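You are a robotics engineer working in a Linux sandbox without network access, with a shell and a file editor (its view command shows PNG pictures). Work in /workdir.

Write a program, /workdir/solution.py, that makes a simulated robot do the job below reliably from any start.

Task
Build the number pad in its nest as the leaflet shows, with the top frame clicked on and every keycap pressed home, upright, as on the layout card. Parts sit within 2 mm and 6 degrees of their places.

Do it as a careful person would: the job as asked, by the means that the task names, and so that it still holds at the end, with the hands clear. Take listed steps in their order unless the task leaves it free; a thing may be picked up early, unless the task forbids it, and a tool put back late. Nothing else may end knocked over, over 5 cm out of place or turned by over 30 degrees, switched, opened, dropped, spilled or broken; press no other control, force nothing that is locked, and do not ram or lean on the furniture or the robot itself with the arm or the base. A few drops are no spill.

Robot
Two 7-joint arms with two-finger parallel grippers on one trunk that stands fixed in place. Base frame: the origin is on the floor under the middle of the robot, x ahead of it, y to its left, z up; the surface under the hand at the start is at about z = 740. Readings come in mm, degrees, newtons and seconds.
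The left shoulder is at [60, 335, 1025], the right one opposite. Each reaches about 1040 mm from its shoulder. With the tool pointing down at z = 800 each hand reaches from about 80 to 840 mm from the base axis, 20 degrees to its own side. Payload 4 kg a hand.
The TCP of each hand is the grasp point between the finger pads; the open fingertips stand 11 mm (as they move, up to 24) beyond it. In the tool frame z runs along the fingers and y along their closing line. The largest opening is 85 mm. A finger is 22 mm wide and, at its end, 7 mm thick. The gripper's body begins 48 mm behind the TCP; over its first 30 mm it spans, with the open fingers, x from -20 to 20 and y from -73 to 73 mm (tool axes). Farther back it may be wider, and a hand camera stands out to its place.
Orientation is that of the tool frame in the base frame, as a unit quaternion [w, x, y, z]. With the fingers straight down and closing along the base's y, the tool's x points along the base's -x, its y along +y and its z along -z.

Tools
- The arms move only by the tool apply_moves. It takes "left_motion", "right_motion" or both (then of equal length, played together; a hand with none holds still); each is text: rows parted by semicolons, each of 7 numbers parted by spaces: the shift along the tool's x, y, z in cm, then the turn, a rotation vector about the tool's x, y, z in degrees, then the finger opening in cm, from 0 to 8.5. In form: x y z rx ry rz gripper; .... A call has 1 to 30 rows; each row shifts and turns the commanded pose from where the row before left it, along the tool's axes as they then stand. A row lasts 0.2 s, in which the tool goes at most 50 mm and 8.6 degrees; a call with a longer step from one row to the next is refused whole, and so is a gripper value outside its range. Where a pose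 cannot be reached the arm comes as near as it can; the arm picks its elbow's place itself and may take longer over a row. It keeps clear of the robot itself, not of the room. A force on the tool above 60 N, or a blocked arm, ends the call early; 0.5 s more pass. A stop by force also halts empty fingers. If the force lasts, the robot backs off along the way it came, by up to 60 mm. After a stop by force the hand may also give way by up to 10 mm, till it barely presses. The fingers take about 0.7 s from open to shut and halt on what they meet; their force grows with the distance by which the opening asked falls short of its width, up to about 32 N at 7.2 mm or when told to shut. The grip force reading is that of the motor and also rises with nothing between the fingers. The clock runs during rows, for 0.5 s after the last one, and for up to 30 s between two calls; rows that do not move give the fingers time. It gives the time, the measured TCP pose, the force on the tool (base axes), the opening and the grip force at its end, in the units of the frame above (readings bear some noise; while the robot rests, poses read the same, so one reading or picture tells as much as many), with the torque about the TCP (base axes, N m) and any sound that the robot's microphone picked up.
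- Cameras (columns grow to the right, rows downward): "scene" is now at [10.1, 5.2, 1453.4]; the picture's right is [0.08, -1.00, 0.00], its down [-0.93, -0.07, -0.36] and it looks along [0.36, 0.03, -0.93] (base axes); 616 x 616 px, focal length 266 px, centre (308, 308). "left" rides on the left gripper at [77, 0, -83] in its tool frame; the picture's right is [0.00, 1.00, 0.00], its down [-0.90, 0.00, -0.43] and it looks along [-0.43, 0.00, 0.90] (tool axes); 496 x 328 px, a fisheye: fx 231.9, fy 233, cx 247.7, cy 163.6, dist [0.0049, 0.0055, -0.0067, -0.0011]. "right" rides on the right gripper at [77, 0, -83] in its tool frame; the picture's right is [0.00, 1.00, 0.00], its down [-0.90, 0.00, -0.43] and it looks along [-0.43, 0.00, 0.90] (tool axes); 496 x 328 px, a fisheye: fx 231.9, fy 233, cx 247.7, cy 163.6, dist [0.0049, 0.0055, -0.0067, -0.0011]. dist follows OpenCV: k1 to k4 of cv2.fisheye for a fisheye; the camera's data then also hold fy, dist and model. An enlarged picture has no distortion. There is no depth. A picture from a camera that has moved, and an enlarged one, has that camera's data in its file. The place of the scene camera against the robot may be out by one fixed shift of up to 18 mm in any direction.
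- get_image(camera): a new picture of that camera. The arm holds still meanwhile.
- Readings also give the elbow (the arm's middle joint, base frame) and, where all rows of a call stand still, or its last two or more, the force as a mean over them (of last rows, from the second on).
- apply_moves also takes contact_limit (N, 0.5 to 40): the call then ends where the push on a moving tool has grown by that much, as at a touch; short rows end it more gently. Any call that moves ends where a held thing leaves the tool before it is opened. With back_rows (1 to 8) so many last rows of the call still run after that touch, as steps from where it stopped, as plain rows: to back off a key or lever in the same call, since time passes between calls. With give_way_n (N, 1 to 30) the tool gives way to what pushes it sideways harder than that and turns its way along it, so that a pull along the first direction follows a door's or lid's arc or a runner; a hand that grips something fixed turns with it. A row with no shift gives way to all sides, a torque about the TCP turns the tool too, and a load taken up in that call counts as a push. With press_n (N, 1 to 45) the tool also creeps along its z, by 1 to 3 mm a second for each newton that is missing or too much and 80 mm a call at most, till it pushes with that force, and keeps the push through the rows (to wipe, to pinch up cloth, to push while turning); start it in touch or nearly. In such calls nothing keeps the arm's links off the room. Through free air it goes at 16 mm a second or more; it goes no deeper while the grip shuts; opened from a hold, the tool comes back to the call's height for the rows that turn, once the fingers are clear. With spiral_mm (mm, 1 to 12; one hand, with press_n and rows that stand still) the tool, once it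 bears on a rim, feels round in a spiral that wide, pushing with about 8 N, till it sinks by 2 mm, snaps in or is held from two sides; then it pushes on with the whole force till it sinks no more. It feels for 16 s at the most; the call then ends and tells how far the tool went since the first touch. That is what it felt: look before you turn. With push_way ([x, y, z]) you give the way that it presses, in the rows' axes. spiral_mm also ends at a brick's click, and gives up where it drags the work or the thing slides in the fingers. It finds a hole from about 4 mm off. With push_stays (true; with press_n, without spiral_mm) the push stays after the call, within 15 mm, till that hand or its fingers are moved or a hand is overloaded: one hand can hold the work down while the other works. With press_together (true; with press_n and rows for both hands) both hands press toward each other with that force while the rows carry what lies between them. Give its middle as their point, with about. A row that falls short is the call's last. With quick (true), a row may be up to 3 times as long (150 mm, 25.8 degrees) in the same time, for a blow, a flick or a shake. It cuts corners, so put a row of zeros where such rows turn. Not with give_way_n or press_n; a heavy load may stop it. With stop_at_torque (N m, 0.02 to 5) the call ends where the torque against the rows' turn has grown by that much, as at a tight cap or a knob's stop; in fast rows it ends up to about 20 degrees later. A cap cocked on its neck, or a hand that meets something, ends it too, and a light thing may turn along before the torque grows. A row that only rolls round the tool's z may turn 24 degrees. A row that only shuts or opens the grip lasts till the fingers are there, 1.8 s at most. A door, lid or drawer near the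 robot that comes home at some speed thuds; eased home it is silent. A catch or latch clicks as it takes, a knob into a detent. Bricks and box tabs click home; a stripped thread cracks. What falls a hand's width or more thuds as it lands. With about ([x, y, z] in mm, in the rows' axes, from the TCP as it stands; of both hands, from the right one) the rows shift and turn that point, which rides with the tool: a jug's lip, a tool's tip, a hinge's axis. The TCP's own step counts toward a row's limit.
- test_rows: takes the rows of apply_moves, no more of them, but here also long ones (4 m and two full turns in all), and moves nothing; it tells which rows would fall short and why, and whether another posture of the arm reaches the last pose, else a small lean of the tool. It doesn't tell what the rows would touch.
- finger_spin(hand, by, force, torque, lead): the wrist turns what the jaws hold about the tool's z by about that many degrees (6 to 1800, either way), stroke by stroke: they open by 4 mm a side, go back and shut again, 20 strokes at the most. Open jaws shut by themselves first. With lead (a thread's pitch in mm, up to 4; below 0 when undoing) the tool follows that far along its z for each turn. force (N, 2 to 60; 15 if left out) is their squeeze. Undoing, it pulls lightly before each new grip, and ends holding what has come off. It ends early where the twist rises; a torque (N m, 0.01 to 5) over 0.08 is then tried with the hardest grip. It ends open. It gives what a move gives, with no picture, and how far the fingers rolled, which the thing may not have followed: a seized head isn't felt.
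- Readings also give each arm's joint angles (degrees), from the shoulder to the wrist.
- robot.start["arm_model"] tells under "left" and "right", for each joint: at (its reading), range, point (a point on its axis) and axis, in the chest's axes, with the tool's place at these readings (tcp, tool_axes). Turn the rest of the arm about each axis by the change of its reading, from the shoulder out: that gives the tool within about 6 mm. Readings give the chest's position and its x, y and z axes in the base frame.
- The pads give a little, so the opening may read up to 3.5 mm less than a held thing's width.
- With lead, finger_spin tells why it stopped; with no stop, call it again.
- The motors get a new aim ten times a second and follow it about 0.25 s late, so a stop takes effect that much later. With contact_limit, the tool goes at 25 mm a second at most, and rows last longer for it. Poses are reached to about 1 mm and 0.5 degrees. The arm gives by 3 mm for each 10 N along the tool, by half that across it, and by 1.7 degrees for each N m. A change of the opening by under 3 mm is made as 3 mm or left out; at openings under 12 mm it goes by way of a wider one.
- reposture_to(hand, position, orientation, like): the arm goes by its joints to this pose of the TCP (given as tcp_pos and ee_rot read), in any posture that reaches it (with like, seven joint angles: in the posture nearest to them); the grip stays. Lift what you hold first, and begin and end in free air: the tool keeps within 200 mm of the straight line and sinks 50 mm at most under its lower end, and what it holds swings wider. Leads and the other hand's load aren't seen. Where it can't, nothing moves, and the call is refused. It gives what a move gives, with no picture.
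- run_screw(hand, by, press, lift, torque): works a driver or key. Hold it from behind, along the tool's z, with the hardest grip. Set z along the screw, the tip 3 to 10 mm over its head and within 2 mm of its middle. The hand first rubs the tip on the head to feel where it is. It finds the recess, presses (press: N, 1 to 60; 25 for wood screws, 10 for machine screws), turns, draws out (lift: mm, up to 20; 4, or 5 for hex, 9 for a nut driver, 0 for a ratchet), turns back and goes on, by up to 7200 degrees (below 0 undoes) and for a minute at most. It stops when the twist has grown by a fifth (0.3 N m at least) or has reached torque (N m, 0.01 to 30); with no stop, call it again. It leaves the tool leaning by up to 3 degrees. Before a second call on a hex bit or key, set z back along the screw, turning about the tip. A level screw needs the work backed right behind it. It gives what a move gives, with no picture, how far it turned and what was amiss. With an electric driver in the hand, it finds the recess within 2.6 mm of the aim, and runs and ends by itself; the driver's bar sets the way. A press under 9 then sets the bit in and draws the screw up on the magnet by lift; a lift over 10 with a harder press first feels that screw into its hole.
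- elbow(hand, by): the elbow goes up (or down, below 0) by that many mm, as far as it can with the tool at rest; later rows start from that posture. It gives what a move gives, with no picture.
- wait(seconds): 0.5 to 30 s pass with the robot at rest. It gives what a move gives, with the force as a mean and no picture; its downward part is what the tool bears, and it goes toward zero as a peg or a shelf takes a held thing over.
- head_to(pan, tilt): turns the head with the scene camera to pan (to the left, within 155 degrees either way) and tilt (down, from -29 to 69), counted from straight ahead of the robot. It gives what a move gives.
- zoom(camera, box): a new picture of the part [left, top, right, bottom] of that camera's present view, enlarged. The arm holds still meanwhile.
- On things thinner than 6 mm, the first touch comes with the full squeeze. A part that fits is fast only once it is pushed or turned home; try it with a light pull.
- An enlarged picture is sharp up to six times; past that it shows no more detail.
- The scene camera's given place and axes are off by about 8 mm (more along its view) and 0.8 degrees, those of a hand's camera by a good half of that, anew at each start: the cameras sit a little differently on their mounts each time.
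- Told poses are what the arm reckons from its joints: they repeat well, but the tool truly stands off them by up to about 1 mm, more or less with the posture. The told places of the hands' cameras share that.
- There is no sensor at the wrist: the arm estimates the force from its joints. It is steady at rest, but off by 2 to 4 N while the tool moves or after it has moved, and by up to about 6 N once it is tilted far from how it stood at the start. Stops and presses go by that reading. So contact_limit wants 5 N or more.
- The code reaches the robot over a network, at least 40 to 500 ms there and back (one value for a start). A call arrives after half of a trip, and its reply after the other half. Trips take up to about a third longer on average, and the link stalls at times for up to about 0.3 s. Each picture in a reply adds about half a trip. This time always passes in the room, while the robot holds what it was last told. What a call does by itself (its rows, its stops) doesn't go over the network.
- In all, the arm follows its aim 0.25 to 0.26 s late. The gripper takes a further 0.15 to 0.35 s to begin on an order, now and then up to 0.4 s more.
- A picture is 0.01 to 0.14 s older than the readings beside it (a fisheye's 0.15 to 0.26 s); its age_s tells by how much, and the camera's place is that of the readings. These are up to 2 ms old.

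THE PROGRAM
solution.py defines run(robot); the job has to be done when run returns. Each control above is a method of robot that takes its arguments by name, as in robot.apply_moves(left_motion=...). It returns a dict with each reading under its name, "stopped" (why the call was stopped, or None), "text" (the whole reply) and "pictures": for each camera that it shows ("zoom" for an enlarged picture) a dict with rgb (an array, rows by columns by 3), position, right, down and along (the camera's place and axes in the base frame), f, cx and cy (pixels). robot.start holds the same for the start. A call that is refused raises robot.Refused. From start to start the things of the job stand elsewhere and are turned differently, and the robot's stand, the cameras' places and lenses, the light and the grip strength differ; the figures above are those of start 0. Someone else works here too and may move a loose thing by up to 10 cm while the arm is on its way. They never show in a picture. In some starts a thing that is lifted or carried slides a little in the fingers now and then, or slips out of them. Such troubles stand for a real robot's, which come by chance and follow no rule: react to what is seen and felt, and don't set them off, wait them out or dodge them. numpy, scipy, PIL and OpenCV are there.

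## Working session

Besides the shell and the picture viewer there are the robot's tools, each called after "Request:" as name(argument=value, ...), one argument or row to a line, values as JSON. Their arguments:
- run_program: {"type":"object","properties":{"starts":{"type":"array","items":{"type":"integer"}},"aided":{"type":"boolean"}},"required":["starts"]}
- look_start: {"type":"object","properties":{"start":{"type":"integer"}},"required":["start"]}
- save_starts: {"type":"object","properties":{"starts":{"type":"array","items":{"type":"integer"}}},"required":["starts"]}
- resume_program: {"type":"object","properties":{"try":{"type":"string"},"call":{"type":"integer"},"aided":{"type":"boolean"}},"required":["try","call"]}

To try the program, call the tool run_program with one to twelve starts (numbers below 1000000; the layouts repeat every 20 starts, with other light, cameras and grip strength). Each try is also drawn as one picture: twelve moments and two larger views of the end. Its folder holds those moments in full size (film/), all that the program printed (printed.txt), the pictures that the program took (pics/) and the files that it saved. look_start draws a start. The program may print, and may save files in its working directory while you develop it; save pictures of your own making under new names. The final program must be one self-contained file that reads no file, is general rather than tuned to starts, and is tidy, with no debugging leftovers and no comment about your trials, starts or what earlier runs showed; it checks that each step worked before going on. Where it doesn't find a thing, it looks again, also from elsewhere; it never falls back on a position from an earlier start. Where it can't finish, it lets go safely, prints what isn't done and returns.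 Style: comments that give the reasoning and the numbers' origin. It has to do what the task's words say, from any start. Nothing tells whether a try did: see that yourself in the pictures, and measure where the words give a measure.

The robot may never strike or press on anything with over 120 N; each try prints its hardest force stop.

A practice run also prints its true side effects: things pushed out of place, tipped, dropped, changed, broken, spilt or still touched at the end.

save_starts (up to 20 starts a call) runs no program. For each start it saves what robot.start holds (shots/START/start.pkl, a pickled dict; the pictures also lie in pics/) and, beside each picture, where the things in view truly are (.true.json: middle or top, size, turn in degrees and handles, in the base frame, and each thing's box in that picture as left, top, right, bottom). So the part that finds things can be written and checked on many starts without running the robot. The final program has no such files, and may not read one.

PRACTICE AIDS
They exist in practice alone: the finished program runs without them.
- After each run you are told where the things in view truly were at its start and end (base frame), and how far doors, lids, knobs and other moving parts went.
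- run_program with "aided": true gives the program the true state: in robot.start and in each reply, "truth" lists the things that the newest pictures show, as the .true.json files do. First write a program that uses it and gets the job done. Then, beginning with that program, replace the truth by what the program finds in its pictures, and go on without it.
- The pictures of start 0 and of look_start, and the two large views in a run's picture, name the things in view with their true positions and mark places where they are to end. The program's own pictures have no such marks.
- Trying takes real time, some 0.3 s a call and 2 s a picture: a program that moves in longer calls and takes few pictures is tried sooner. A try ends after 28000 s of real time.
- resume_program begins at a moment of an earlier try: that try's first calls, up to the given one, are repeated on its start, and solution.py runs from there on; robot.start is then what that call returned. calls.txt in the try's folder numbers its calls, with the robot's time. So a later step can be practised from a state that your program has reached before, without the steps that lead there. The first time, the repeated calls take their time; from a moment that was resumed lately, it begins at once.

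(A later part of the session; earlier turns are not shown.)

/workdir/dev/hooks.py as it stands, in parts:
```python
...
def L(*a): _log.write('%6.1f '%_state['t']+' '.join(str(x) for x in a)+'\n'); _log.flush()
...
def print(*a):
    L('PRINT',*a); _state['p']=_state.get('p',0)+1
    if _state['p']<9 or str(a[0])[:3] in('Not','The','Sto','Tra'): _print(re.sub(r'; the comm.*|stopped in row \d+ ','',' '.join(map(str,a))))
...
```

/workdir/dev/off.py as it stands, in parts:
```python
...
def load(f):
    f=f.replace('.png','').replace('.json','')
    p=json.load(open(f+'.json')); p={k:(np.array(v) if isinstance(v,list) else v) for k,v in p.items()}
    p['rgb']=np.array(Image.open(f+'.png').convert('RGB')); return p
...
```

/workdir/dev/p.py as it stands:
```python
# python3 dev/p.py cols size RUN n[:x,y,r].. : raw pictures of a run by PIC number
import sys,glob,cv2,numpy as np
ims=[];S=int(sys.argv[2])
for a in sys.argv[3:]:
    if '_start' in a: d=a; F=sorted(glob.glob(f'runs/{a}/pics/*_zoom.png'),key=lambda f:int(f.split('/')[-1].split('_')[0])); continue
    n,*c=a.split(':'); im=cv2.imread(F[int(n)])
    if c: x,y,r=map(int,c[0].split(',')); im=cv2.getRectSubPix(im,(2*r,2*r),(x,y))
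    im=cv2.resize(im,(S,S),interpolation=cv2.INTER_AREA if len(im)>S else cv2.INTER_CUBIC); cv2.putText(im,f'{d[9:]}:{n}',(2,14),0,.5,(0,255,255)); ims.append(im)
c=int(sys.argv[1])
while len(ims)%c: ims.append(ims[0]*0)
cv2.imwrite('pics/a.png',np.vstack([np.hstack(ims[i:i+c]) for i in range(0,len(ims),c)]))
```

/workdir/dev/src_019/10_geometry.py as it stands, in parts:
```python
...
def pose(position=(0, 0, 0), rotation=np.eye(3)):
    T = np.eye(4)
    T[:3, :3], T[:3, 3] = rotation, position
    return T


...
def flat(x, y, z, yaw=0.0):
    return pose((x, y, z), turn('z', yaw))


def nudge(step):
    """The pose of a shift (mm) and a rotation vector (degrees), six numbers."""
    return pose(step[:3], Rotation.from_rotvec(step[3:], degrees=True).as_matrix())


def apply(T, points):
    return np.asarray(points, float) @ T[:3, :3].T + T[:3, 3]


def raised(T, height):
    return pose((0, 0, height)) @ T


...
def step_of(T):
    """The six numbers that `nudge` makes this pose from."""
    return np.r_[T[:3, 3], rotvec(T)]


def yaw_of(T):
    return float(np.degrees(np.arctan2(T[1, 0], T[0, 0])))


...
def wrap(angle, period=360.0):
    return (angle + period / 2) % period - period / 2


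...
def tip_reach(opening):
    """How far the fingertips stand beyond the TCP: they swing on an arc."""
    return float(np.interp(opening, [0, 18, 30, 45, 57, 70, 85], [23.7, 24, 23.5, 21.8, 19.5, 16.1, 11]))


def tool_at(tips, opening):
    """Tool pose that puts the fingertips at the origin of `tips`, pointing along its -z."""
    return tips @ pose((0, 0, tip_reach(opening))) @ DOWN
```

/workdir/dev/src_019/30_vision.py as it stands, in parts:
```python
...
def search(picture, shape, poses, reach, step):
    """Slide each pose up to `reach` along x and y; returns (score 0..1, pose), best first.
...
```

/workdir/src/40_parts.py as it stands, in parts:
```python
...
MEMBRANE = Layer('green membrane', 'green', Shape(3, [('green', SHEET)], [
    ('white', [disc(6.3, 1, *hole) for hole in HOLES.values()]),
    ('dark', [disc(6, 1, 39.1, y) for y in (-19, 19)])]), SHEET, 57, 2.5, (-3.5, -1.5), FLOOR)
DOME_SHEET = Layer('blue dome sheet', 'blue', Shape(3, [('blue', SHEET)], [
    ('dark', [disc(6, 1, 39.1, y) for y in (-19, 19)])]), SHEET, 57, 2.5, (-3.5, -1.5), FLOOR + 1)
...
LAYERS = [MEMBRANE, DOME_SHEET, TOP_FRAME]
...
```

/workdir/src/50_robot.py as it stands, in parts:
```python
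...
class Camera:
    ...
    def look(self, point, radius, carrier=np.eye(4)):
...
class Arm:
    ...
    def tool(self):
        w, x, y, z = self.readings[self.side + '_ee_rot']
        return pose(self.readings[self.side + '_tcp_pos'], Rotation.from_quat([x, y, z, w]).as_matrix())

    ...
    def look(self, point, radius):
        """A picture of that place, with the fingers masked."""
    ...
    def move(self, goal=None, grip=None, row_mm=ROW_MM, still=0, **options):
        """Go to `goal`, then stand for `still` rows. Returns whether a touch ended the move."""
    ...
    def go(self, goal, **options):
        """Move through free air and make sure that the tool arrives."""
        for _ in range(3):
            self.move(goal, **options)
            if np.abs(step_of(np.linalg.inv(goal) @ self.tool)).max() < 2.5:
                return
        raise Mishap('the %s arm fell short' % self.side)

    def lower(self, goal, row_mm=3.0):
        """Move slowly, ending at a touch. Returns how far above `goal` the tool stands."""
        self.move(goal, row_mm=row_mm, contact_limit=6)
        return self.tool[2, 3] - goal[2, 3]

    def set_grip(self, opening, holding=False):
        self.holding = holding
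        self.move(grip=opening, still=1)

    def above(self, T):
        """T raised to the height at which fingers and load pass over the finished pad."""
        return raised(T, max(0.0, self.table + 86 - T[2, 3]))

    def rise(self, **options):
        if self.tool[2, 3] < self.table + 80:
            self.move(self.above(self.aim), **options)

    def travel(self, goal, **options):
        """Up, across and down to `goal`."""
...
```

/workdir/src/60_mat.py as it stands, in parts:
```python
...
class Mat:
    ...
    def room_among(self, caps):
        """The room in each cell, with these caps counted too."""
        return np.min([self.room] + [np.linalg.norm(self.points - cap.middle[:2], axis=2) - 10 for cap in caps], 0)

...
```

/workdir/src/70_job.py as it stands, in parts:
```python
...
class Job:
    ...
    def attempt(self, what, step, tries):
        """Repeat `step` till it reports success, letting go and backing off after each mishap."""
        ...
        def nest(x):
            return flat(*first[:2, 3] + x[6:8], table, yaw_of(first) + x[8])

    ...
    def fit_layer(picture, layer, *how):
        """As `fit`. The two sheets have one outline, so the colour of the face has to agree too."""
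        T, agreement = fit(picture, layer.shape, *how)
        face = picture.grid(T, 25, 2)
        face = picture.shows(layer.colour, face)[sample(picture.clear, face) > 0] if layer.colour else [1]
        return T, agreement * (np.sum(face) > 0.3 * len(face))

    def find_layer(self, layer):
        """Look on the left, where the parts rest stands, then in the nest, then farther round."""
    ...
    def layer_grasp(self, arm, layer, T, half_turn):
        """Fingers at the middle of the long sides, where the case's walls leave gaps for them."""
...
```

```bash
cd /workdir && cat dev/lay.sh && cat dev/e9.py && cat dev/hooks.py && for s in 42 54; do echo == $s; dev/lay.sh 021_start$s | head -90; done
```

```text
#!/bin/bash
# compact view of the layer stage: only the best fit of each picture
python3 - "$@" <<'P'
import re,sys
t0,t1=(float(sys.argv[2]),float(sys.argv[3])) if len(sys.argv)>2 else (0,1e9)
best=None; pic=None; started=False
def flush():
    global best
    if best: print('   #%s %s'%(pic,best[1])); best=None
for l in open('runs/%s/log.txt'%sys.argv[1]):
    l=re.sub(r'\[ +','[',re.sub(r' +',' ',l.strip())); t=float(l.split()[0]) if l[0].isdigit() else 0
    started|='== lay' in l
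    if not started or not t0<=t<=t1: continue
    if 'FIT fit_layer' in l:
        a=float(l.split()[3]); v=[round(float(x)) for x in l.split('[')[1].split(']')[0].split()]
        if not best or a>best[0]: best=(a,'%.2f %s'%(a,v))
        continue
    if 'FIT' in l or 'CAPS' in l: continue
    flush()
    if ' PIC ' in l: pic=l.split()[2]+l.split()[3][0]; continue
    m=re.match(r'(\S+) ([lr]) (\S+) \[([^]]*)\] yaw (\S+).*open (\S+) F \[([^]]*)\].*\] ?(.*)',l)
    if m:
        if re.match('lower|slide_layer|set_grip<lay|press',m[3]): print(m[1],m[2],m[3][:16],[round(float(x),1) for x in m[4].split()],m[5],m[6],'F',m[7].replace('.',''),'TOUCH' if 'TOUCH' in m[8] else m[8][:40])
    elif 'RET' not in l and '==' not in l: print(l[:100])
P
# chaos test: drop layers on their way to the nest
import random
_state['limit']=900
def _chaos():
    pl=Job.place_layer; dropped=Counter()
    def w(self,arm,layer,held):
        rnd=random.Random(int(abs(arm.tool[0,3]*1000)))
        if not dropped[layer.name]:
            dropped[layer.name]+=1
            hover=raised(arm.nest,PINS+10)@np.linalg.inv(held)
            arm.go(raised(arm.aim,max(0,hover[2,3]-arm.aim[2,3])),row_mm=15)
            path=arm.route(arm.joints,arm.aim,hover)[0]
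            k=rnd.randrange(0,len(path)-1)
            steps=[step_of(np.linalg.inv(A)@B) for A,B in zip([arm.aim]+path,path)]
            rows=[' '.join('%.4f'%v for v in(*s[:3]/10,*s[3:],(arm.grip if i<k else layer.width+9)/10)) for i,s in enumerate(steps)]
            L('CHAOS',layer.name,'row',k,len(rows),apply(np.linalg.inv(arm.nest),path[k][:3,3]))
            arm.readings=self.robot.apply_moves(**{arm.side+'_motion':';'.join(rows[:30])})
            arm.aim=arm.tool; arm.move(still=2)
        return pl(self,arm,layer,held)
    Job.place_layer=w
    def fk(self,name): raise Mishap('end of test')
    Job.fit_key=fk
    at=Job.attempt
    def w3(self,what,step,tries):
        if what.startswith('key'): raise Mishap('end of test')
        return at(self,what,step,min(tries,8))
    Job.attempt=w3
_chaos()


# ---- development only
import pickle, traceback, sys, time as _time
_log=open('log.txt','w'); _recf=open('rec.pkl','wb'); _state={'t':0,'n':0,'limit':1500}
def L(*a): _log.write('%6.1f '%_state['t']+' '.join(str(x) for x in a)+'\n'); _log.flush()
def REC(**k): pickle.dump(k,_recf); _recf.flush()
np.set_printoptions(precision=2,suppress=True,linewidth=200)
def _who(n=2):
    f=sys._getframe(n); names=[]
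    while f and len(names)<3:
        if f.f_code.co_name not in('w','look','<listcomp>','<genexpr>','attempt','build','run','<module>'): names.append(f.f_code.co_name)
        f=f.f_back
    return '<'.join(names)
_print=print
def print(*a):
    L('PRINT',*a); _state['p']=_state.get('p',0)+1
    if _state['p']<9 or str(a[0])[:3] in('Not','The','Sto','Tra'): _print(re.sub(r'; the comm.*|stopped in row \d+ ','',' '.join(map(str,a))))
def _hook():
    global fit
    mv=Arm.move
    def w(self,goal=None,grip=None,*a,**k):
        who=_who(); h=len(self.heard)
        if _state['t']>_state['limit']: raise RuntimeError('dev time limit')
        try: return mv(self,goal,grip,*a,**k)
        finally:
            _state['t']=self.readings['t']; T=self.tool
            L(' ',self.side[0],who,T[:3,3],'yaw %.0f'%yaw_of(T@DOWN),'' if goal is None else 'err %s'%(T-goal)[:3,3],'open %.1f/%.0fN'%(self.opening,self.readings[self.side+'_finger_force']),'F',np.array(self.readings[self.side+'_contact_force']).round(),'q',self.joints.round().astype(int),(self.readings['stopped'] or '').replace('the force on the tool changed by as much as was asked','TOUCH'),self.heard[h:])
    Arm.move=w
    lk=Camera.look
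    def w(self,point,radius,carrier=np.eye(4)):
        p=lk(self,point,radius,carrier); p.n=_state['n']; _state['n']+=1; j=_state['job']
        REC(n=p.n,who=_who(),cam=self.name,camera=p.camera,f=p.f,centre=p.centre,tool=carrier,point=point,t=_state['t'],done=list(j.done),nest=[a.nest for a in j.arms],opening=[a.opening for a in j.arms]); L('PIC',p.n,self.name,_who()); return p
    Camera.look=w
    ft=fit
    def w(picture,shape,T,doubt,reaches=(2.0,1.0,.6),prior=None,axes=np.eye(3)):
        R,a=ft(picture,shape,T,doubt,reaches,prior,axes); who=_who()
        if not who.startswith('identify'):
            P=T if prior is None else prior
            L('FIT',who.split('<')[0],'%.2f'%a,step_of(R),'d',np.r_[(R-P)[:3,3]@axes,rotvec(R[:3,:3]@P[:3,:3].T)@axes]); REC(n=picture.n,fit=(shape.spacing,shape.solids,shape.marks,R,P,a),clear=np.packbits(picture.clear))
        return R,a
    fit=w
    ci=Job.caps_in
    def w(self,picture,nest,*a,**k):
        t=_time.process_time(); r=ci(self,picture,nest,*a,**k); L('CAPS %.1fs'%(_time.process_time()-t),'; '.join('%s %s %s %.2f %s'%(c.name,c.tint[0],c.tilt,c.score,np.r_[c.middle[:2],c.level-nest[2,3]].round(1)) for c in r))
        for c in r: s=cap_shape(c.tint,c.name); REC(n=picture.n,fit=(s.spacing,s.solids,s.marks,c.pose,c.pose,c.score),clear=np.packbits(picture.clear))
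        return r
    Job.caps_in=w
    for nm in('lay','fit_key','in_holes','press','insert','calibrate'):
        def mk(f,nm):
            def w(self,*a,**k):
                if nm in('lay','fit_key'): L('==',nm,getattr(a[0],'name',a[0]))
                r=f(self,*a,**k); L('RET',nm,r,step_of(a[0].camera.error) if nm=='calibrate' else ''); return r
            return w
        setattr(Job,nm,mk(getattr(Job,nm),nm))
    ini=Job.__init__
    def w(self,robot): ini(self,robot); _state['job']=self
    Job.__init__=w
_hook(); _run=run
def run(robot):
    t0=_time.process_time()
    try: _run(robot)
    except Exception: print(traceback.format_exc()[-700:])
    finally: L('cpu',_time.process_time()-t0)
== 42
   #15s 0.93 [499, 182, 758, 0, -1, 29]
   #16l 0.93 [500, 182, 757, 0, 0, 29]
62.3 l lower<lay<w3 [499.6, 182.0, 773.3] 28 69.5/0N F -3 1 2 
63.5 l set_grip<lay<w3 [499.7, 182.0, 773.5] 29 56.7/6N F -2 0 3 
64.5 CHAOS green membrane row 3 7 [16.46 107. 55.06]
   #17l 0.21 [453, -75, 773, 1, 4, 1]
69.8 PRINT the green membrane: not seen in the fingers
   #18l 0.27 [453, -75, 772, 0, 2, 0]
73.0 PRINT the green membrane: not where it was
   #19s 0.88 [476, 43, 758, 0, -10, 14]
   #20l 0.90 [480, 44, 752, -1, -13, 14]
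84.3 l lower<lay<w3 [476.7, 43.2, 766.6] 15 69.3/0N F -2 -3 0 
85.5 l set_grip<lay<w3 [476.7, 43.2, 766.6] 14 56.7/6N F -2 -2 0 
   #21l 0.90 [460, -75, 777, -1, 0, 0]
91.5 l lower<place_laye [458.7, -75.1, 774.3] -0 56.7/7N F -2 1 1 
   #22l 0.89 [459, -75, 754, 0, 0, -1]
   #23s 1.00 [545, 106, 754, 0, -1, 29]
   #24l 1.00 [543, 105, 756, 0, 0, 29]
105.5 l lower<lay<w3 [542.6, 105.6, 771.7] 29 69.3/0N F -3 -1 2 
106.7 l set_grip<lay<w3 [542.5, 105.6, 771.7] 29 56.5/6N F -3 -1 2 
107.6 CHAOS blue dome sheet row 0 6 [74.69 162.43 53.85]
   #25l 0.58 [453, -71, 776, -4, 5, -1]
112.7 PRINT the blue dome sheet: not seen in the fingers
   #26l 0.91 [461, -76, 753, 0, 1, 0]
115.9 PRINT the blue dome sheet: not where it was
   #27s 1.00 [542, 96, 754, 0, -1, 27]
   #28l 1.00 [539, 96, 756, 0, 0, 27]
127.5 l lower<lay<w3 [538.9, 96.2, 771.9] 27 69.3/0N F -2 1 1 
128.8 l set_grip<lay<w3 [538.9, 96.2, 772.0] 27 56.5/6N F -2 1 1 
   #29l 0.61 [453, -71, 776, -3, 5, -1]
132.5 PRINT the blue dome sheet: not seen in the fingers
   #30l 0.91 [461, -75, 753, 0, 1, 0]
135.7 PRINT the blue dome sheet: not where it was
   #31s 0.42 [459, 264, 756, 0, 0, -151]
   #32s 0.99 [493, -3, 746, -10, 2, 10]
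   #33l 1.00 [493, -3, 746, -10, 2, 10]
148.3 l lower<lay<w3 [492.9, -0.2, 763.2] 10 69.5/0N F -3 1 6 
149.8 l set_grip<lay<w3 [494.3, -3.0, 767.1] 10 55.2/2N F -2 -1 10 
162.8 l slide_layer<lay< [247.0, 122.7, 755.5] 0 56.7/1N F 3 -1 4 
   #34s 0.99 [457, 17, 744, -10, 1, -7]
   #35l 0.99 [457, 16, 743, -9, 1, -7]
177.6 l lower<lay<w3 [457.6, 18.8, 761.7] -7 70.3/0N F -5 1 2 TOUCH
179.2 l slide_layer<lay< [458.4, 23.4, 783.3] -7 69.9/0N F -5 -0 -0 
182.5 l lower<slide_laye [458.2, 20.5, 771.6] -7 23.5/0N F -1 1 1 TOUCH
186.2 l slide_layer<lay< [399.1, 50.9, 765.2] -5 24.4/1N F 3 1 7 
   #36s 0.99 [448, 19, 744, -9, 0, -6]
   #37l 0.97 [448, 19, 743, -9, 1, -6]
200.9 l lower<lay<w3 [448.4, 22.1, 761.2] -6 69.5/0N F -3 1 3 TOUCH
202.4 l slide_layer<lay< [448.4, 25.6, 783.3] -6 69.5/0N F -2 -0 1 
205.7 l lower<slide_laye [448.5, 23.4, 771.6] -6 23.9/0N F -2 1 3 TOUCH
209.5 l slide_layer<lay< [391.9, 59.1, 764.3] -5 24.8/0N F 4 1 9 
   #38s 0.99 [441, 22, 743, -9, 0, -6]
   #39l 0.97 [441, 22, 743, -8, 1, -6]
222.5 l lower<lay<w3 [442.4, 24.7, 761.2] -6 69.5/1N F -3 -0 5 
224.0 l slide_layer<lay< [441.4, 27.1, 780.2] -6 69.3/0N F -2 1 -4 
227.0 l lower<slide_laye [442.3, 26.6, 771.3] -6 24.4/0N F -1 0 -1 TOUCH
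230.8 l slide_layer<lay< [374.0, 43.9, 764.6] -4 24.8/0N F -2 0 2 
   #40s 1.00 [432, 22, 743, -5, -2, -5]
   #41l 0.91 [432, 22, 743, -4, -2, -5]
243.1 l lower<lay<w3 [431.5, 23.0, 761.3] -5 69.5/0N F -1 1 2 TOUCH
244.8 l slide_layer<lay< [430.6, 25.8, 783.5] -5 69.5/0N F -2 -2 -1 
248.2 l lower<slide_laye [431.2, 24.8, 771.8] -5 23.5/0N F -1 0 2 TOUCH
252.1 l slide_layer<lay< [369.7, 50.0, 766.4] -3 23.5/1N F 1 -2 6 
   #42s 0.99 [413, 27, 744, 0, -4, -4]
   #43l 0.92 [414, 27, 742, 0, -4, -4]
264.6 l lower<lay<w3 [413.2, 28.2, 758.6] -4 69.5/0N F -0 0 2 TOUCH
265.7 l set_grip<lay<w3 [413.1, 25.5, 760.8] -5 54.8/2N F -1 0 4 
274.3 l slide_layer<lay< [246.1, 70.8, 760.5] 0 54.8/2N F 1 0 8 
277.7 PRINT Stopped: gave up on the blue dome sheet
280.5 PRINT Not done: blue dome sheet, top frame, 7, 8, 9, 4, 5, 6, 1, 2, 3, 0, DEL, ENT
280.5 cpu 14.272504620000001
== 54
   #14s 0.94 [472, 240, 757, 0, -1, -4]
   #15l 0.92 [471, 240, 757, 0, 0, -4]
57.8 l lower<lay<w3 [470.6, 240.3, 772.9] -4 69.4/0N F 1 -1 -1 
58.8 l set_grip<lay<w3 [470.6, 240.3, 773.0] -4 56.9/6N F 1 -0 -1 
59.8 CHAOS green membrane row 3 7 [3.37 110.39 53.59]
   #16l 0.19 [454, -24, 778, 0, -6, 0]
65.6 PRINT the green membrane: not seen in the fingers
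   #17l 0.25 [455, -25, 772, 2, 0, 179]
69.2 PRINT the green membrane: not where it was
   #18s 0.89 [460, 67, 751, -9, 0, -5]
   #19l 0.90 [464, 68, 745, -9, 0, -5]
81.1 l lower<lay<w3 [463.5, 70.1, 762.7] -5 69.0/0N F 2 -0 2 TOUCH
82.5 l set_grip<lay<w3 [464.2, 73.2, 764.5] -5 55.0/2N F 1 3 5 
93.4 l slide_layer<lay< [246.2, 112.5, 756.3] 0 56.6/1N F 4 1 7 
   #20s 0.89 [454, 68, 751, -9, 0, -9]
   #21l 0.90 [457, 69, 745, -9, 0, -9]
106.9 l lower<lay<w3 [458.0, 71.4, 762.0] -9 70.6/1N F 2 1 4 
108.1 l set_grip<lay<w3 [459.3, 74.6, 764.1] -9 55.8/3N F 0 6 10 
118.9 l slide_layer<lay< [247.4, 122.0, 756.4] 0 56.6/1N F 4 1 7 
   #22s 0.90 [449, 70, 751, -9, 0, -11]
   #23l 0.90 [453, 70, 744, -9, 0, -11]
132.6 l lower<lay<w3 [453.2, 73.1, 761.8] -11 69.8/1N F -1 2 3 
133.8 l set_grip<lay<w3 [454.7, 76.0, 764.0] -11 55.8/4N F -0 6 10 
143.0 l slide_layer<lay< [281.9, 109.3, 756.9] -1 56.6/1N F -0 2 4 TOUCH
   #24s 0.91 [440, 71, 750, -9, 0, -10]
   #25l 0.91 [444, 72, 745, -9, 0, -9]
156.2 l lower<lay<w3 [443.4, 73.9, 762.0] -10 69.8/1N F 2 1 4 
157.5 l set_grip<lay<w3 [444.8, 76.5, 763.9] -10 55.8/5N F 1 5 10 
167.0 l slide_layer<lay< [265.9, 113.6, 756.4] -1 56.6/2N F 1 3 5 TOUCH
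   #26s 0.93 [437, 71, 750, -9, 0, -8]
   #27l 0.91 [440, 72, 745, -9, 0, -8]
180.2 l lower<lay<w3 [440.7, 74.1, 761.8] -8 70.6/1N F -1 -0 4 
181.5 l set_grip<lay<w3 [441.5, 76.7, 764.1] -8 55.8/4N F 0 4 9 
189.7 l slide_layer<lay< [294.1, 112.5, 757.0] -2 56.6/0N F 0 1 4 TOUCH
   #28s 0.93 [437, 71, 750, -9, 0, -8]
   #29l 0.92 [440, 72, 745, -9, 0, -8]
202.6 l lower<lay<w3 [440.4, 74.8, 761.6] -8 71.0/2N F -0 1 5 
204.1 l set_grip<lay<w3 [441.3, 76.8, 764.1] -8 56.2/3N F 1 5 9 
213.6 l slide_layer<lay< [263.2, 121.2, 756.8] -0 56.9/1N F 0 1 4 TOUCH
   #30s 0.93 [437, 72, 749, -9, 0, -9]
   #31l 0.91 [440, 72, 745, -9, 0, -8]
226.2 l lower<lay<w3 [440.7, 73.8, 761.9] -8 69.8/1N F -0 1 4 
227.6 l set_grip<lay<w3 [441.6, 77.1, 764.1] -8 56.6/4N F -0 6 9 
237.7 l slide_layer<lay< [248.5, 124.5, 756.4] 0 56.6/1N F 6 1 8 
241.8 PRINT Stopped: gave up on the green membrane
244.5 PRINT Not done: green membrane, blue dome sheet, top frame, 7, 8, 9, 4, 5, 6, 1, 2, 3, 0, DEL,
244.5 cpu 15.305335777
```

```bash
cd /workdir && for s in 57 53; do echo == $s; dev/lay.sh 021_start$s | head -70; done; ls runs/021_start42 runs/021_start42/film; python3 dev/p.py 4 380 021_start42 33 35 41 43; cp pics/a.png pics/a42.png
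```

```text
== 57
   #15s 0.94 [480, 329, 757, 0, -1, -8]
   #16l 0.93 [483, 330, 757, 0, 0, -8]
60.8 l lower<lay<w3 [483.5, 330.1, 773.4] -8 69.7/0N F -2 -0 -1 
62.4 l set_grip<lay<w3 [483.6, 330.1, 773.4] -8 56.8/6N F -2 -1 -2 
63.5 CHAOS green membrane row 0 7 [-22.37 234. 54.13]
   #17l 0.25 [502, 76, 774, 1, 3, 1]
70.8 PRINT the green membrane: not seen in the fingers
   #18l 0.30 [503, 75, 773, -2, 0, -179]
74.7 PRINT the green membrane: not where it was
   #19s 0.86 [483, 300, 755, 17, -2, -7]
   #20l 0.93 [487, 301, 754, 17, -2, -7]
85.4 l lower<lay<w3 [486.4, 293.7, 780.4] -7 70.0/0N F -0 1 1 TOUCH
87.1 l slide_layer<lay< [484.9, 286.5, 800.8] -7 69.4/0N F -2 -1 -3 
91.4 l lower<slide_laye [486.6, 293.7, 777.8] -7 24.1/0N F -2 -0 -0 TOUCH
95.1 l slide_layer<lay< [418.8, 300.2, 776.1] -5 24.1/0N F -0 -2 8 
   #21s 0.94 [419, 305, 756, 16, -2, -12]
   #22l 0.93 [425, 308, 753, 16, -2, -12]
107.4 l lower<lay<w3 [423.0, 300.9, 780.3] -12 69.7/0N F -1 -0 0 TOUCH
109.2 l slide_layer<lay< [421.1, 293.9, 801.7] -12 68.7/0N F -2 -1 -0 
113.8 l lower<slide_laye [422.7, 300.7, 777.7] -12 24.5/0N F 0 -1 0 TOUCH
117.5 l slide_layer<lay< [356.6, 305.7, 775.6] -6 24.5/0N F 2 -0 6 
   #23s 0.94 [361, 311, 754, 15, -2, -15]
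   #24l 0.93 [365, 314, 753, 16, -2, -15]
130.3 l lower<lay<w3 [361.4, 306.0, 782.1] -15 69.7/0N F -3 -0 1 TOUCH
132.0 l slide_layer<lay< [360.5, 299.9, 803.7] -15 69.4/0N F -1 -0 -2 
136.6 l lower<slide_laye [362.8, 307.6, 776.4] -15 23.5/1N F -1 -0 -1 TOUCH
140.3 l slide_layer<lay< [296.2, 308.3, 773.9] -1 23.5/0N F 1 0 7 
   #25s 0.96 [302, 315, 752, 15, -2, -12]
146.1 PRINT the green membrane: out of reach
   #26s 0.95 [302, 315, 753, 15, -2, -12]
146.1 PRINT the green membrane: out of reach
   #27s 0.96 [302, 315, 752, 15, -2, -12]
146.1 PRINT the green membrane: out of reach
   #28s 0.96 [302, 315, 753, 15, -2, -12]
146.1 PRINT the green membrane: out of reach
146.1 PRINT Stopped: gave up on the green membrane
146.1 PRINT Not done: green membrane, blue dome sheet, top frame, 7, 8, 9, 4, 5, 6, 1, 2, 3, 0, DEL,
146.1 cpu 11.171363179
== 53
   #15s 0.94 [549, 234, 759, 0, -1, 31]
   #16l 0.93 [549, 236, 757, 0, 0, 31]
71.1 l lower<lay<w3 [548.6, 235.4, 772.8] 30 69.6/0N F 1 0 -1 
72.6 l set_grip<lay<w3 [548.6, 235.4, 773.1] 30 56.8/8N F 1 0 -0 
73.9 CHAOS green membrane row 5 7 [2.72 21.76 53.89]
   #17l 0.24 [501, -23, 779, 0, 7, 0]
80.5 PRINT the green membrane: not seen in the fingers
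   #18l 0.45 [511, -1, 764, -24, -2, -7]
85.4 PRINT the green membrane: not where it was
   #19s 0.39 [597, 159, 758, 0, 0, 31]
   #20s 0.29 [507, 13, 758, -4, -2, -6]
   #21s 0.17 [594, -212, 757, 4, -1, -89]
   #22s 0.16 [476, 56, 755, 0, 7, 173]
   #23s 0.23 [491, 37, 757, -8, -10, -96]
   #24l 0.33 [581, 147, 759, 0, 0, 120]
   #25r 0.29 [512, 12, 753, -9, 0, -5]
   #26r 0.18 [596, -278, 754, 4, 2, 90]
109.6 PRINT the green membrane: not found
   #27s 0.42 [597, 160, 757, 0, 1, 31]
   #28s 0.29 [507, 13, 758, -4, -2, -6]
   #29s 0.17 [594, -212, 757, 4, 0, -88]
   #30s 0.16 [477, 56, 755, 1, 5, 173]
   #31s 0.23 [491, 37, 757, -8, -10, -96]
   #32l 0.35 [594, 158, 759, 0, 1, 31]
   #33r 0.30 [512, 12, 753, -8, -1, -6]
   #34r 0.19 [595, -278, 755, 4, 3, 90]
132.7 PRINT the green membrane: not found
   #35s 0.40 [597, 160, 758, 0, 0, 31]
   #36s 0.29 [507, 13, 758, -4, -2, -6]
   #37s 0.17 [594, -213, 757, 4, 1, -88]
   #38s 0.16 [476, 56, 756, 1, 5, 173]
   #39s 0.23 [491, 37, 757, -8, -10, -96]
   #40l 0.37 [594, 158, 759, -1, 1, 30]
   #41r 0.29 [512, 12, 753, -9, 0, -6]
   #42r 0.18 [596, -278, 754, 4, 2, 90]
155.4 PRINT the green membrane: not found
   #43s 0.40 [597, 160, 757, 0, 0, 31]
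   #44s 0.30 [507, 13, 757, -2, -2, -6]
   #45s 0.17 [593, -249, 755, 5, 1, 92]
   #46s 0.17 [476, 56, 755, -1, 7, 173]
   #47s 0.23 [491, 37, 757, -8, -10, -96]
   #48l 0.35 [594, 158, 759, 0, 1, 31]
   #49r 0.27 [512, 12, 753, -7, -1, -6]
   #50r 0.18 [595, -278, 755, 5, 2, 91]
178.1 PRINT the green membrane: not found
   #51s 0.42 [597, 160, 757, 0, 1, 31]
   #52s 0.29 [507, 13, 758, -4, -2, -6]
   #53s 0.17 [594, -213, 757, 3, 0, -89]
   #54s 0.18 [476, 56, 755, -1, 7, 173]
   #55s 0.22 [491, 37, 757, -8, -10, -96]
   #56l 0.35 [594, 158, 758, 0, 2, 31]
   #57r 0.28 [512, 12, 754, -8, -1, -6]
   #58r 0.18 [594, -277, 756, 5, 2, 91]
200.8 PRINT the green membrane: not found
   #59s 0.42 [597, 159, 757, 0, 1, 31]
   #60s 0.28 [507, 13, 758, -4, -2, -6]
   #61s 0.17 [592, -274, 756, -1, 6, 86]
   #62s 0.19 [475, 55, 755, -2, 10, 174]
   #63s 0.23 [491, 37, 757, -8, -10, -96]
   #64l 0.37 [595, 158, 759, -1, 1, 31]
   #65r 0.28 [512, 12, 753, -8, -1, -6]
   #66r 0.18 [595, -277, 755, 3, 4, 89]
223.3 PRINT the green membrane: not found
   #67s 0.37 [597, 159, 758, 0, 0, 31]
   #68s 0.28 [507, 13, 758, -4, -2, -6]
   #69s 0.17 [594, -213, 757, 5, 1, -88]
   #70s 0.15 [477, 56, 755, 5, 7, 172]
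   #71s 0.32 [491, 37, 757, -14, -16, -95]
   #72l 0.35 [594, 158, 759, 0, 1, 31]
   #73r 0.28 [512, 12, 753, -8, 0, -6]
runs/021_start42:
calls.txt
film
film.png
log.txt
pics
printed.txt
rec.pkl
solution.py

runs/021_start42/film:
00_0s.png
01_22s.png
02_42s.png
03_60s.png
04_77s.png
05_94s.png
06_121s.png
07_145s.png
08_176s.png
09_210s.png
10_246s.png
11_280s.png
```

View /workdir/pics/a42.png

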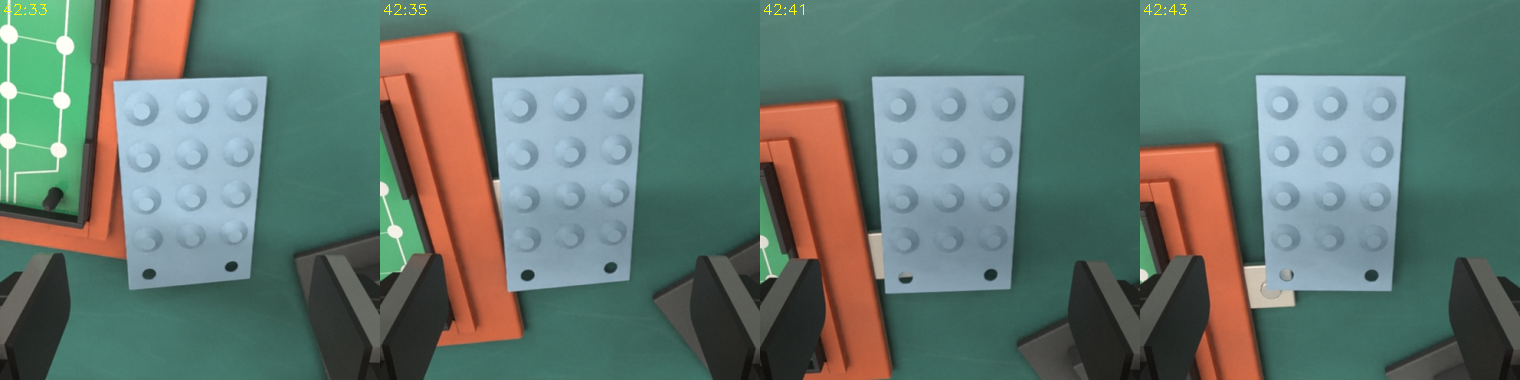

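```bash
cd /workdir && python3 - <<'P'
import json,glob
f=sorted(glob.glob('shots/0/pics/*scene*.true.json')+glob.glob('shots/0/*scene*.true.json'))
print(f)
d=json.load(open(f[0]))
for t in (d if isinstance(d,list) else d.get('things',d)):
    print(t if 'cap' not in str(t.get('name','')) else '', )
P
python3 dev/p.py 4 380 021_start54 19 31; cp pics/a.png pics/a54.png;  python3 dev/p.py 4 380 021_start57 16 20; cp pics/a.png pics/a57.png; python3 dev/p.py 4 380 021_start53 18 20 25; cp pics/a.png pics/a53.png; python3 - <<'P'
from PIL import Image
ims=[Image.open('/workdir/pics/a%d.png'%k) for k in (54,57,53)]
W=Image.new('RGB',(1520,760))
W.paste(ims[0].crop((0,0,760,380)),(0,0)); W.paste(ims[1].crop((0,0,760,380)),(760,0)); W.paste(ims[2],(0,380)); W.save('/workdir/pics/b.png')
P
```

```text
['shots/0/pics/000_scene.true.json']
{'name': 'green membrane', 'centre': [378.0, 255.0, 757.0], 'size': [57.0, 94.0, 1.0], 'yaw': -73.0, 'tilt': 0, 'foot_top_z': [757.0, 758.0], 'box': [230, 255, 252, 285]}
{'name': 'blue dome sheet', 'centre': [404.0, 170.0, 759.0], 'size': [57.0, 94.0, 4.0], 'yaw': -73.0, 'tilt': 0, 'foot_top_z': [757.0, 761.0], 'box': [258, 250, 281, 280]}
{'name': 'top frame', 'centre': [353.0, 339.0, 761.0], 'size': [63.0, 100.0, 9.0], 'yaw': -73.0, 'tilt': 0, 'foot_top_z': [757.0, 766.0], 'box': [199, 258, 224, 292]}
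```

View /workdir/pics/b.png

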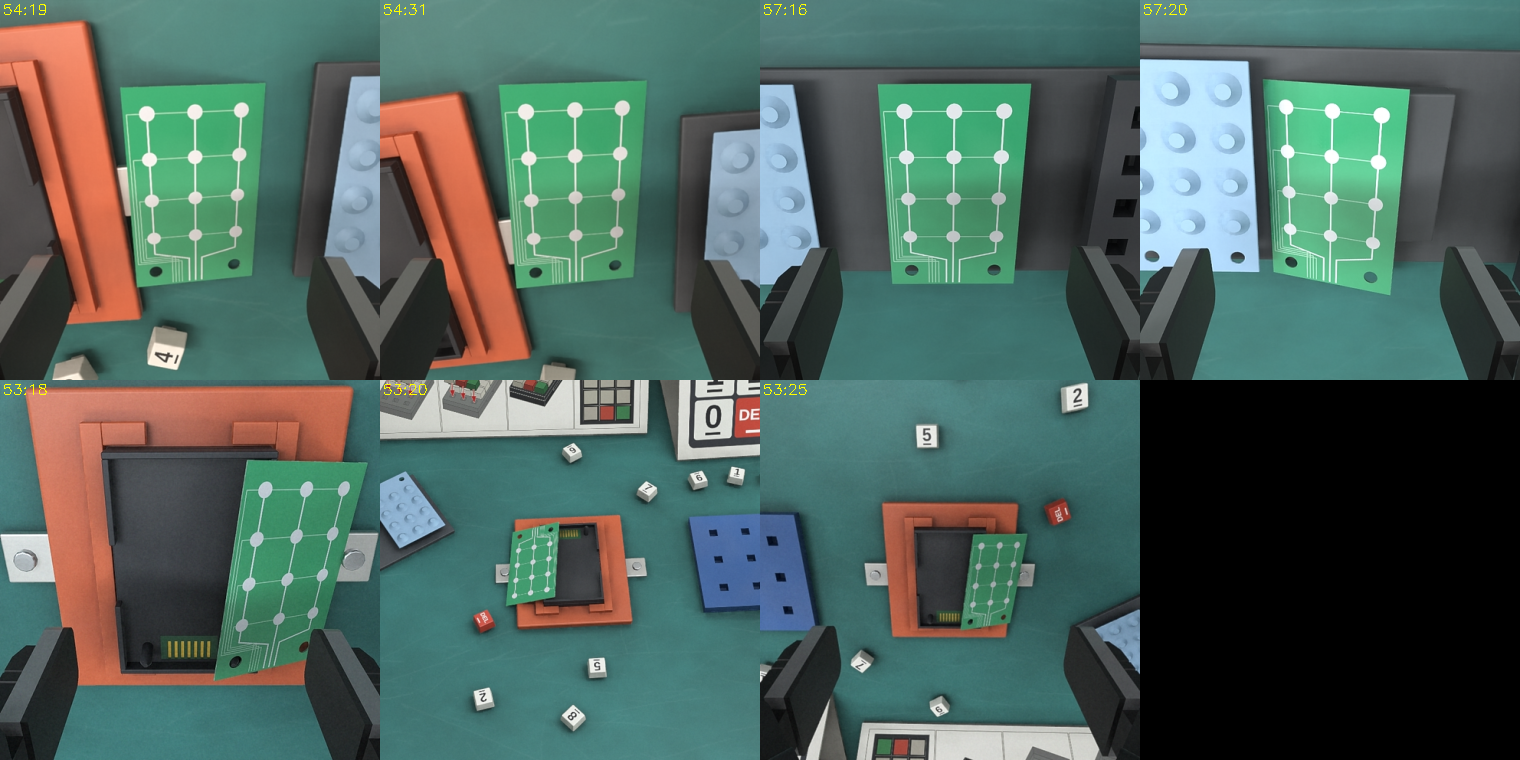

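```bash
cd /workdir && cp -r src dev/src_021 && cat > dev/e10.py <<'P'
# experiment: which push moves a sheet that lies flat on the mat?
_state['limit']=1200
def _exp():
    def build(self):
        self.attempt('the nest', self.find_nest, 1)
        arm=self.arms[0]
        self.attempt('cam', partial(self.calibrate, arm), 3)
        self.attempt('the scene camera', self.calibrate_scene, 3)
        self.attempt('the keycaps', self.survey, 3)
        layer=LAYERS[int(self.nest[1,3]*10)%2] if False else (MEMBRANE if self.nest[0,3]<480 else DOME_SHEET)
        L('LAYER',layer.name)
        room=self.mat.room_among(self.loose)
        merit=np.minimum(room,100)-0.05*np.linalg.norm(self.mat.points-[400,100],axis=2)
        spot=self.mat.points[np.unravel_index(merit.argmax(),merit.shape)]
        L('SPOT',spot,room.ravel()[merit.argmax()])
        T=self.find_layer(layer)
        def see(T):
            arm.set_grip(max(arm.opening,12)) if False else None
            arm.rise()
            arm.travel(arm.above(tool_at(flat(*T[:3,3],wrap(yaw_of(T),180)),57)),grip=69,still=2)
            pic=arm.look(T[:3,3],90)
            g=[flat(*T[:2,3],T[2,3],yaw_of(T)+a) for a in range(-30,31,3)]
            S,a=self.fit_layer(pic,layer,search(pic,layer.shape,g,45,1)[0][1],[3,3,2,2,2,3],(4,2,1,.6))
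            return S
        T=see(T)
        g=self.layer_grasp(arm,layer,T,0)
        arm.travel(g@pose((0,0,-14))); arm.lower(g,row_mm=4); arm.set_grip(54.5)
        arm.rise()
        T=flat(*spot,arm.table,0)
        arm.travel(tool_at(raised(T,6),57)); arm.set_grip(69)
        T=see(T)
        def trial(name,tips,opening,way,press,row=4):
            nonlocal T
            start=tool_at(tips,opening)
            arm.travel(raised(start,12),grip=opening)
            arm.go(raised(start,3),still=1)
            arm.move(still=6,press_n=press)
            z=arm.tool[2,3]-tip_reach(opening)-arm.table
            shift=T[:3,:3]@np.r_[way,0]
            arm.move(pose(shift)@arm.tool,row_mm=row,press_n=press)
            z2=arm.tool[2,3]-tip_reach(opening)-arm.table
            arm.move(raised(arm.tool,10),row_mm=5)
            S=see(pose(shift/2)@T)
            L('RESULT',name,'z %.1f %.1f'%(z,z2),'moved',step_of(np.linalg.inv(T)@S)[[0,1,5]]); T=S
        def F(x,y,z=0,yaw=0,tilt=(0,0)):
            return flat(*apply(T,(x,y,0))[:2],arm.table+z,yaw_of(T)+yaw)@nudge([0,0,0,*tilt,0])
        trial('narrow sides 4N (30)',F(47+11+5,0),30,(-35,0),4)
        trial('narrow sides 10N (30)',F(-47-11-5,0),30,(35,0),10)
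        trial('outer side 4N (25)',F(0,28.5+7+5),0,(0,-30),4)
        trial('outer side 10N (25)',F(0,-28.5-7-5),0,(0,30),10)
        trial('face 3N (30)',F(0,0,2),24,(-30,0),3)
        trial('face 15N (30)',F(0,0,2),24,(30,0),15)
        trial('face 15N slow (30)',F(0,0,2),24,(-30,0),15,row=1.5)
        trial('face shut 6N sideways (30)',F(0,0,2),0,(0,30),6)
        trial('pad side 5N (20)',F(0,-3),72,(0,-25),5)
        for sq,press in ((1.0,5),(2.5,5),(1.0,12),(5,12)):
            start=tool_at(F(0,0),62)
            arm.travel(raised(start,8),grip=62)
            arm.go(raised(start,3),still=1)
            arm.move(still=6,press_n=press)
            arm.move(grip=57-sq,still=6,press_n=press)
            o=arm.opening,arm.readings['left_finger_force']
            arm.move(raised(arm.tool,12),row_mm=3)
            arm.move(pose((-15 if sq==1 else 15,0,0))@arm.aim,row_mm=5,still=1)
            o2=arm.opening,arm.readings['left_finger_force']
            arm.move(raised(arm.aim,-7)); arm.set_grip(69)
            S=see(T); L('RESULT pinch',sq,press,o,o2,'moved',step_of(np.linalg.inv(T)@S)[[0,1,5]]); T=S
    Job.build=build
_exp()
P
./build.sh dev dev/e10.py; cat build.sh; grep -h "RET calibrate\|FIT calibrate_scene" runs/021_start*/log.txt | grep scene
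```

```text
1715 solution.py
#!/bin/bash
cd /workdir; cat src/*.py > solution.py; [ "$1" = dev ] && cat dev/hooks.py $2 >> solution.py; python3 -m py_compile solution.py && wc -l solution.py
  52.6 FIT calibrate_scene 0.99 [447.09 -73.31 731.74   0.22   1.05   0.34] d [ 3.77 -0.54 -7.86  0.22  1.05  0.5 ]
  54.4 FIT calibrate_scene 0.99 [509.26 -31.19 740.19   0.19   1.14   0.26] d [-1.05  1.4   0.09  0.19  1.14  0.63]
  46.7 FIT calibrate_scene 0.99 [467.58 -35.22 753.76  -0.13   1.07  -0.68] d [-8.94  1.29 13.56 -0.12  1.07 -0.33]
  49.2 FIT calibrate_scene 0.98 [511.11  76.73 746.62   0.27   1.69   0.16] d [-4.86 -0.33  6.42  0.26  1.69 -0.36]
```

Request:
run_program(
  starts=[42,57],
  aided=true,
)

```text
start 42: the program ran to its end; ended at 214 s after 159 calls; force stops 1, the hardest at 60 N; side effects: none; picture: runs/022_start42/film.png
truly, at the start (base frame, mm): green membrane middle [500.0, 182.0, 757.0], turned -61.0 degrees; blue dome sheet middle [543.0, 105.0, 759.0], turned -61.0 degrees; top frame middle [458.0, 259.0, 761.0], turned -61.0 degrees; seven keycap middle [595.0, -235.0, 749.0], turned 36.0 degrees; eight keycap middle [587.0, -124.0, 749.0], turned -74.0 degrees; nine keycap middle [538.0, -176.0, 749.0], turned -139.0 degrees; four keycap middle [307.0, 5.0, 749.0], turned -175.0 degrees; five keycap middle [271.0, -218.0, 749.0], turned 96.0 degrees; six keycap middle [311.0, -261.0, 749.0], turned -4.0 degrees; one keycap middle [587.0, -382.0, 749.0], turned -100.0 degrees; two keycap middle [430.0, -190.0, 749.0], turned 19.0 degrees; three keycap middle [380.0, -407.0, 749.0], turned 107.0 degrees; zero keycap middle [558.0, -335.0, 749.0], turned -141.0 degrees; delete keycap middle [554.0, -241.0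, 749.0], turned -171.0 degrees; enter keycap middle [325.0, -187.0, 749.0], turned -27.0 degrees; key layout card middle [747.0, -348.0, 873.0], turned -69.0 degrees
truly, at the end (base frame, mm): green membrane middle [347.0, 83.0, 740.0], turned -92.0 degrees; blue dome sheet middle [543.0, 105.0, 759.0], turned -61.0 degrees; top frame middle [458.0, 259.0, 761.0], turned -61.0 degrees; seven keycap middle [595.0, -235.0, 749.0], turned 36.0 degrees; eight keycap middle [587.0, -124.0, 749.0], turned -74.0 degrees; nine keycap middle [538.0, -176.0, 749.0], turned -139.0 degrees; four keycap middle [307.0, 5.0, 749.0], turned -175.0 degrees; five keycap middle [271.0, -218.0, 749.0], turned 96.0 degrees; six keycap middle [311.0, -261.0, 749.0], turned -4.0 degrees; one keycap middle [587.0, -382.0, 749.0], turned -100.0 degrees; two keycap middle [430.0, -190.0, 749.0], turned 19.0 degrees; three keycap middle [380.0, -407.0, 749.0], turned 107.0 degrees; zero keycap middle [558.0, -335.0, 749.0], turned -141.0 degrees; delete keycap middle [554.0, -241.0, 749.0], turned -171.0 degrees; enter keycap middle [325.0, -187.0, 749.0], turned -27.0 degrees; yellow plug middle [403.0, 562.0, 746.0], turned -180.0 degrees
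Not done: green membrane, blue dome sheet, top frame, 7, 8, 9, 4, 5, 6, 1, 2, 3, 0, DEL, ENT

start 57: the program ran to its end; ended at 170 s after 117 calls; force stops 0; side effects: none; picture: runs/022_start57/film.png
truly, at the start (base frame, mm): green membrane middle [483.0, 330.0, 757.0], turned -99.0 degrees; blue dome sheet middle [469.0, 243.0, 759.0], turned -99.0 degrees; top frame middle [496.0, 417.0, 761.0], turned -99.0 degrees; seven keycap middle [619.0, -87.0, 749.0], turned -153.0 degrees; eight keycap middle [620.0, -273.0, 749.0], turned 114.0 degrees; nine keycap middle [622.0, -3.0, 749.0], turned 104.0 degrees; four keycap middle [364.0, 102.0, 749.0], turned 94.0 degrees; five keycap middle [427.0, -27.0, 749.0], turned 151.0 degrees; six keycap middle [598.0, 47.0, 749.0], turned -139.0 degrees; one keycap middle [418.0, -204.0, 749.0], turned -101.0 degrees; two keycap middle [611.0, -142.0, 749.0], turned 123.0 degrees; three keycap middle [413.0, 149.0, 749.0], turned -131.0 degrees; zero keycap middle [556.0, -16.0, 749.0], turned -49.0 degrees; delete keycap middle [404.0, 22.0, 749.0], turned -59.0 degrees; enter keycap middle [584.0, 192.0, 749.0], turned 62.0 degrees; parts rest middle [483.0, 330.0, 748.0], turned -99.0 degrees
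truly, at the end (base frame, mm): green membrane middle [483.0, 330.0, 757.0], turned -99.0 degrees; blue dome sheet middle [504.0, 257.0, 759.0], turned -93.0 degrees; top frame middle [496.0, 417.0, 761.0], turned -99.0 degrees; seven keycap middle [619.0, -87.0, 749.0], turned -153.0 degrees; eight keycap middle [620.0, -273.0, 749.0], turned 114.0 degrees; nine keycap middle [622.0, -3.0, 749.0], turned 104.0 degrees; four keycap middle [364.0, 102.0, 749.0], turned 94.0 degrees; five keycap middle [427.0, -27.0, 749.0], turned 151.0 degrees; six keycap middle [598.0, 47.0, 749.0], turned -139.0 degrees; one keycap middle [418.0, -204.0, 749.0], turned -101.0 degrees; two keycap middle [611.0, -142.0, 749.0], turned 123.0 degrees; three keycap middle [413.0, 149.0, 749.0], turned -131.0 degrees; zero keycap middle [556.0, -16.0, 749.0], turned -49.0 degrees; delete keycap middle [404.0, 22.0, 749.0], turned -59.0 degrees; enter keycap middle [584.0, 192.0, 749.0], turned 62.0 degrees; yellow connector box middle [390.0, -520.0, 748.0], turned -87.0 degrees
Stopped: the left arm has no way there
Not done: green membrane, blue dome sheet, top frame, 7, 8, 9, 4, 5, 6, 1, 2, 3, 0, DEL, ENT
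```

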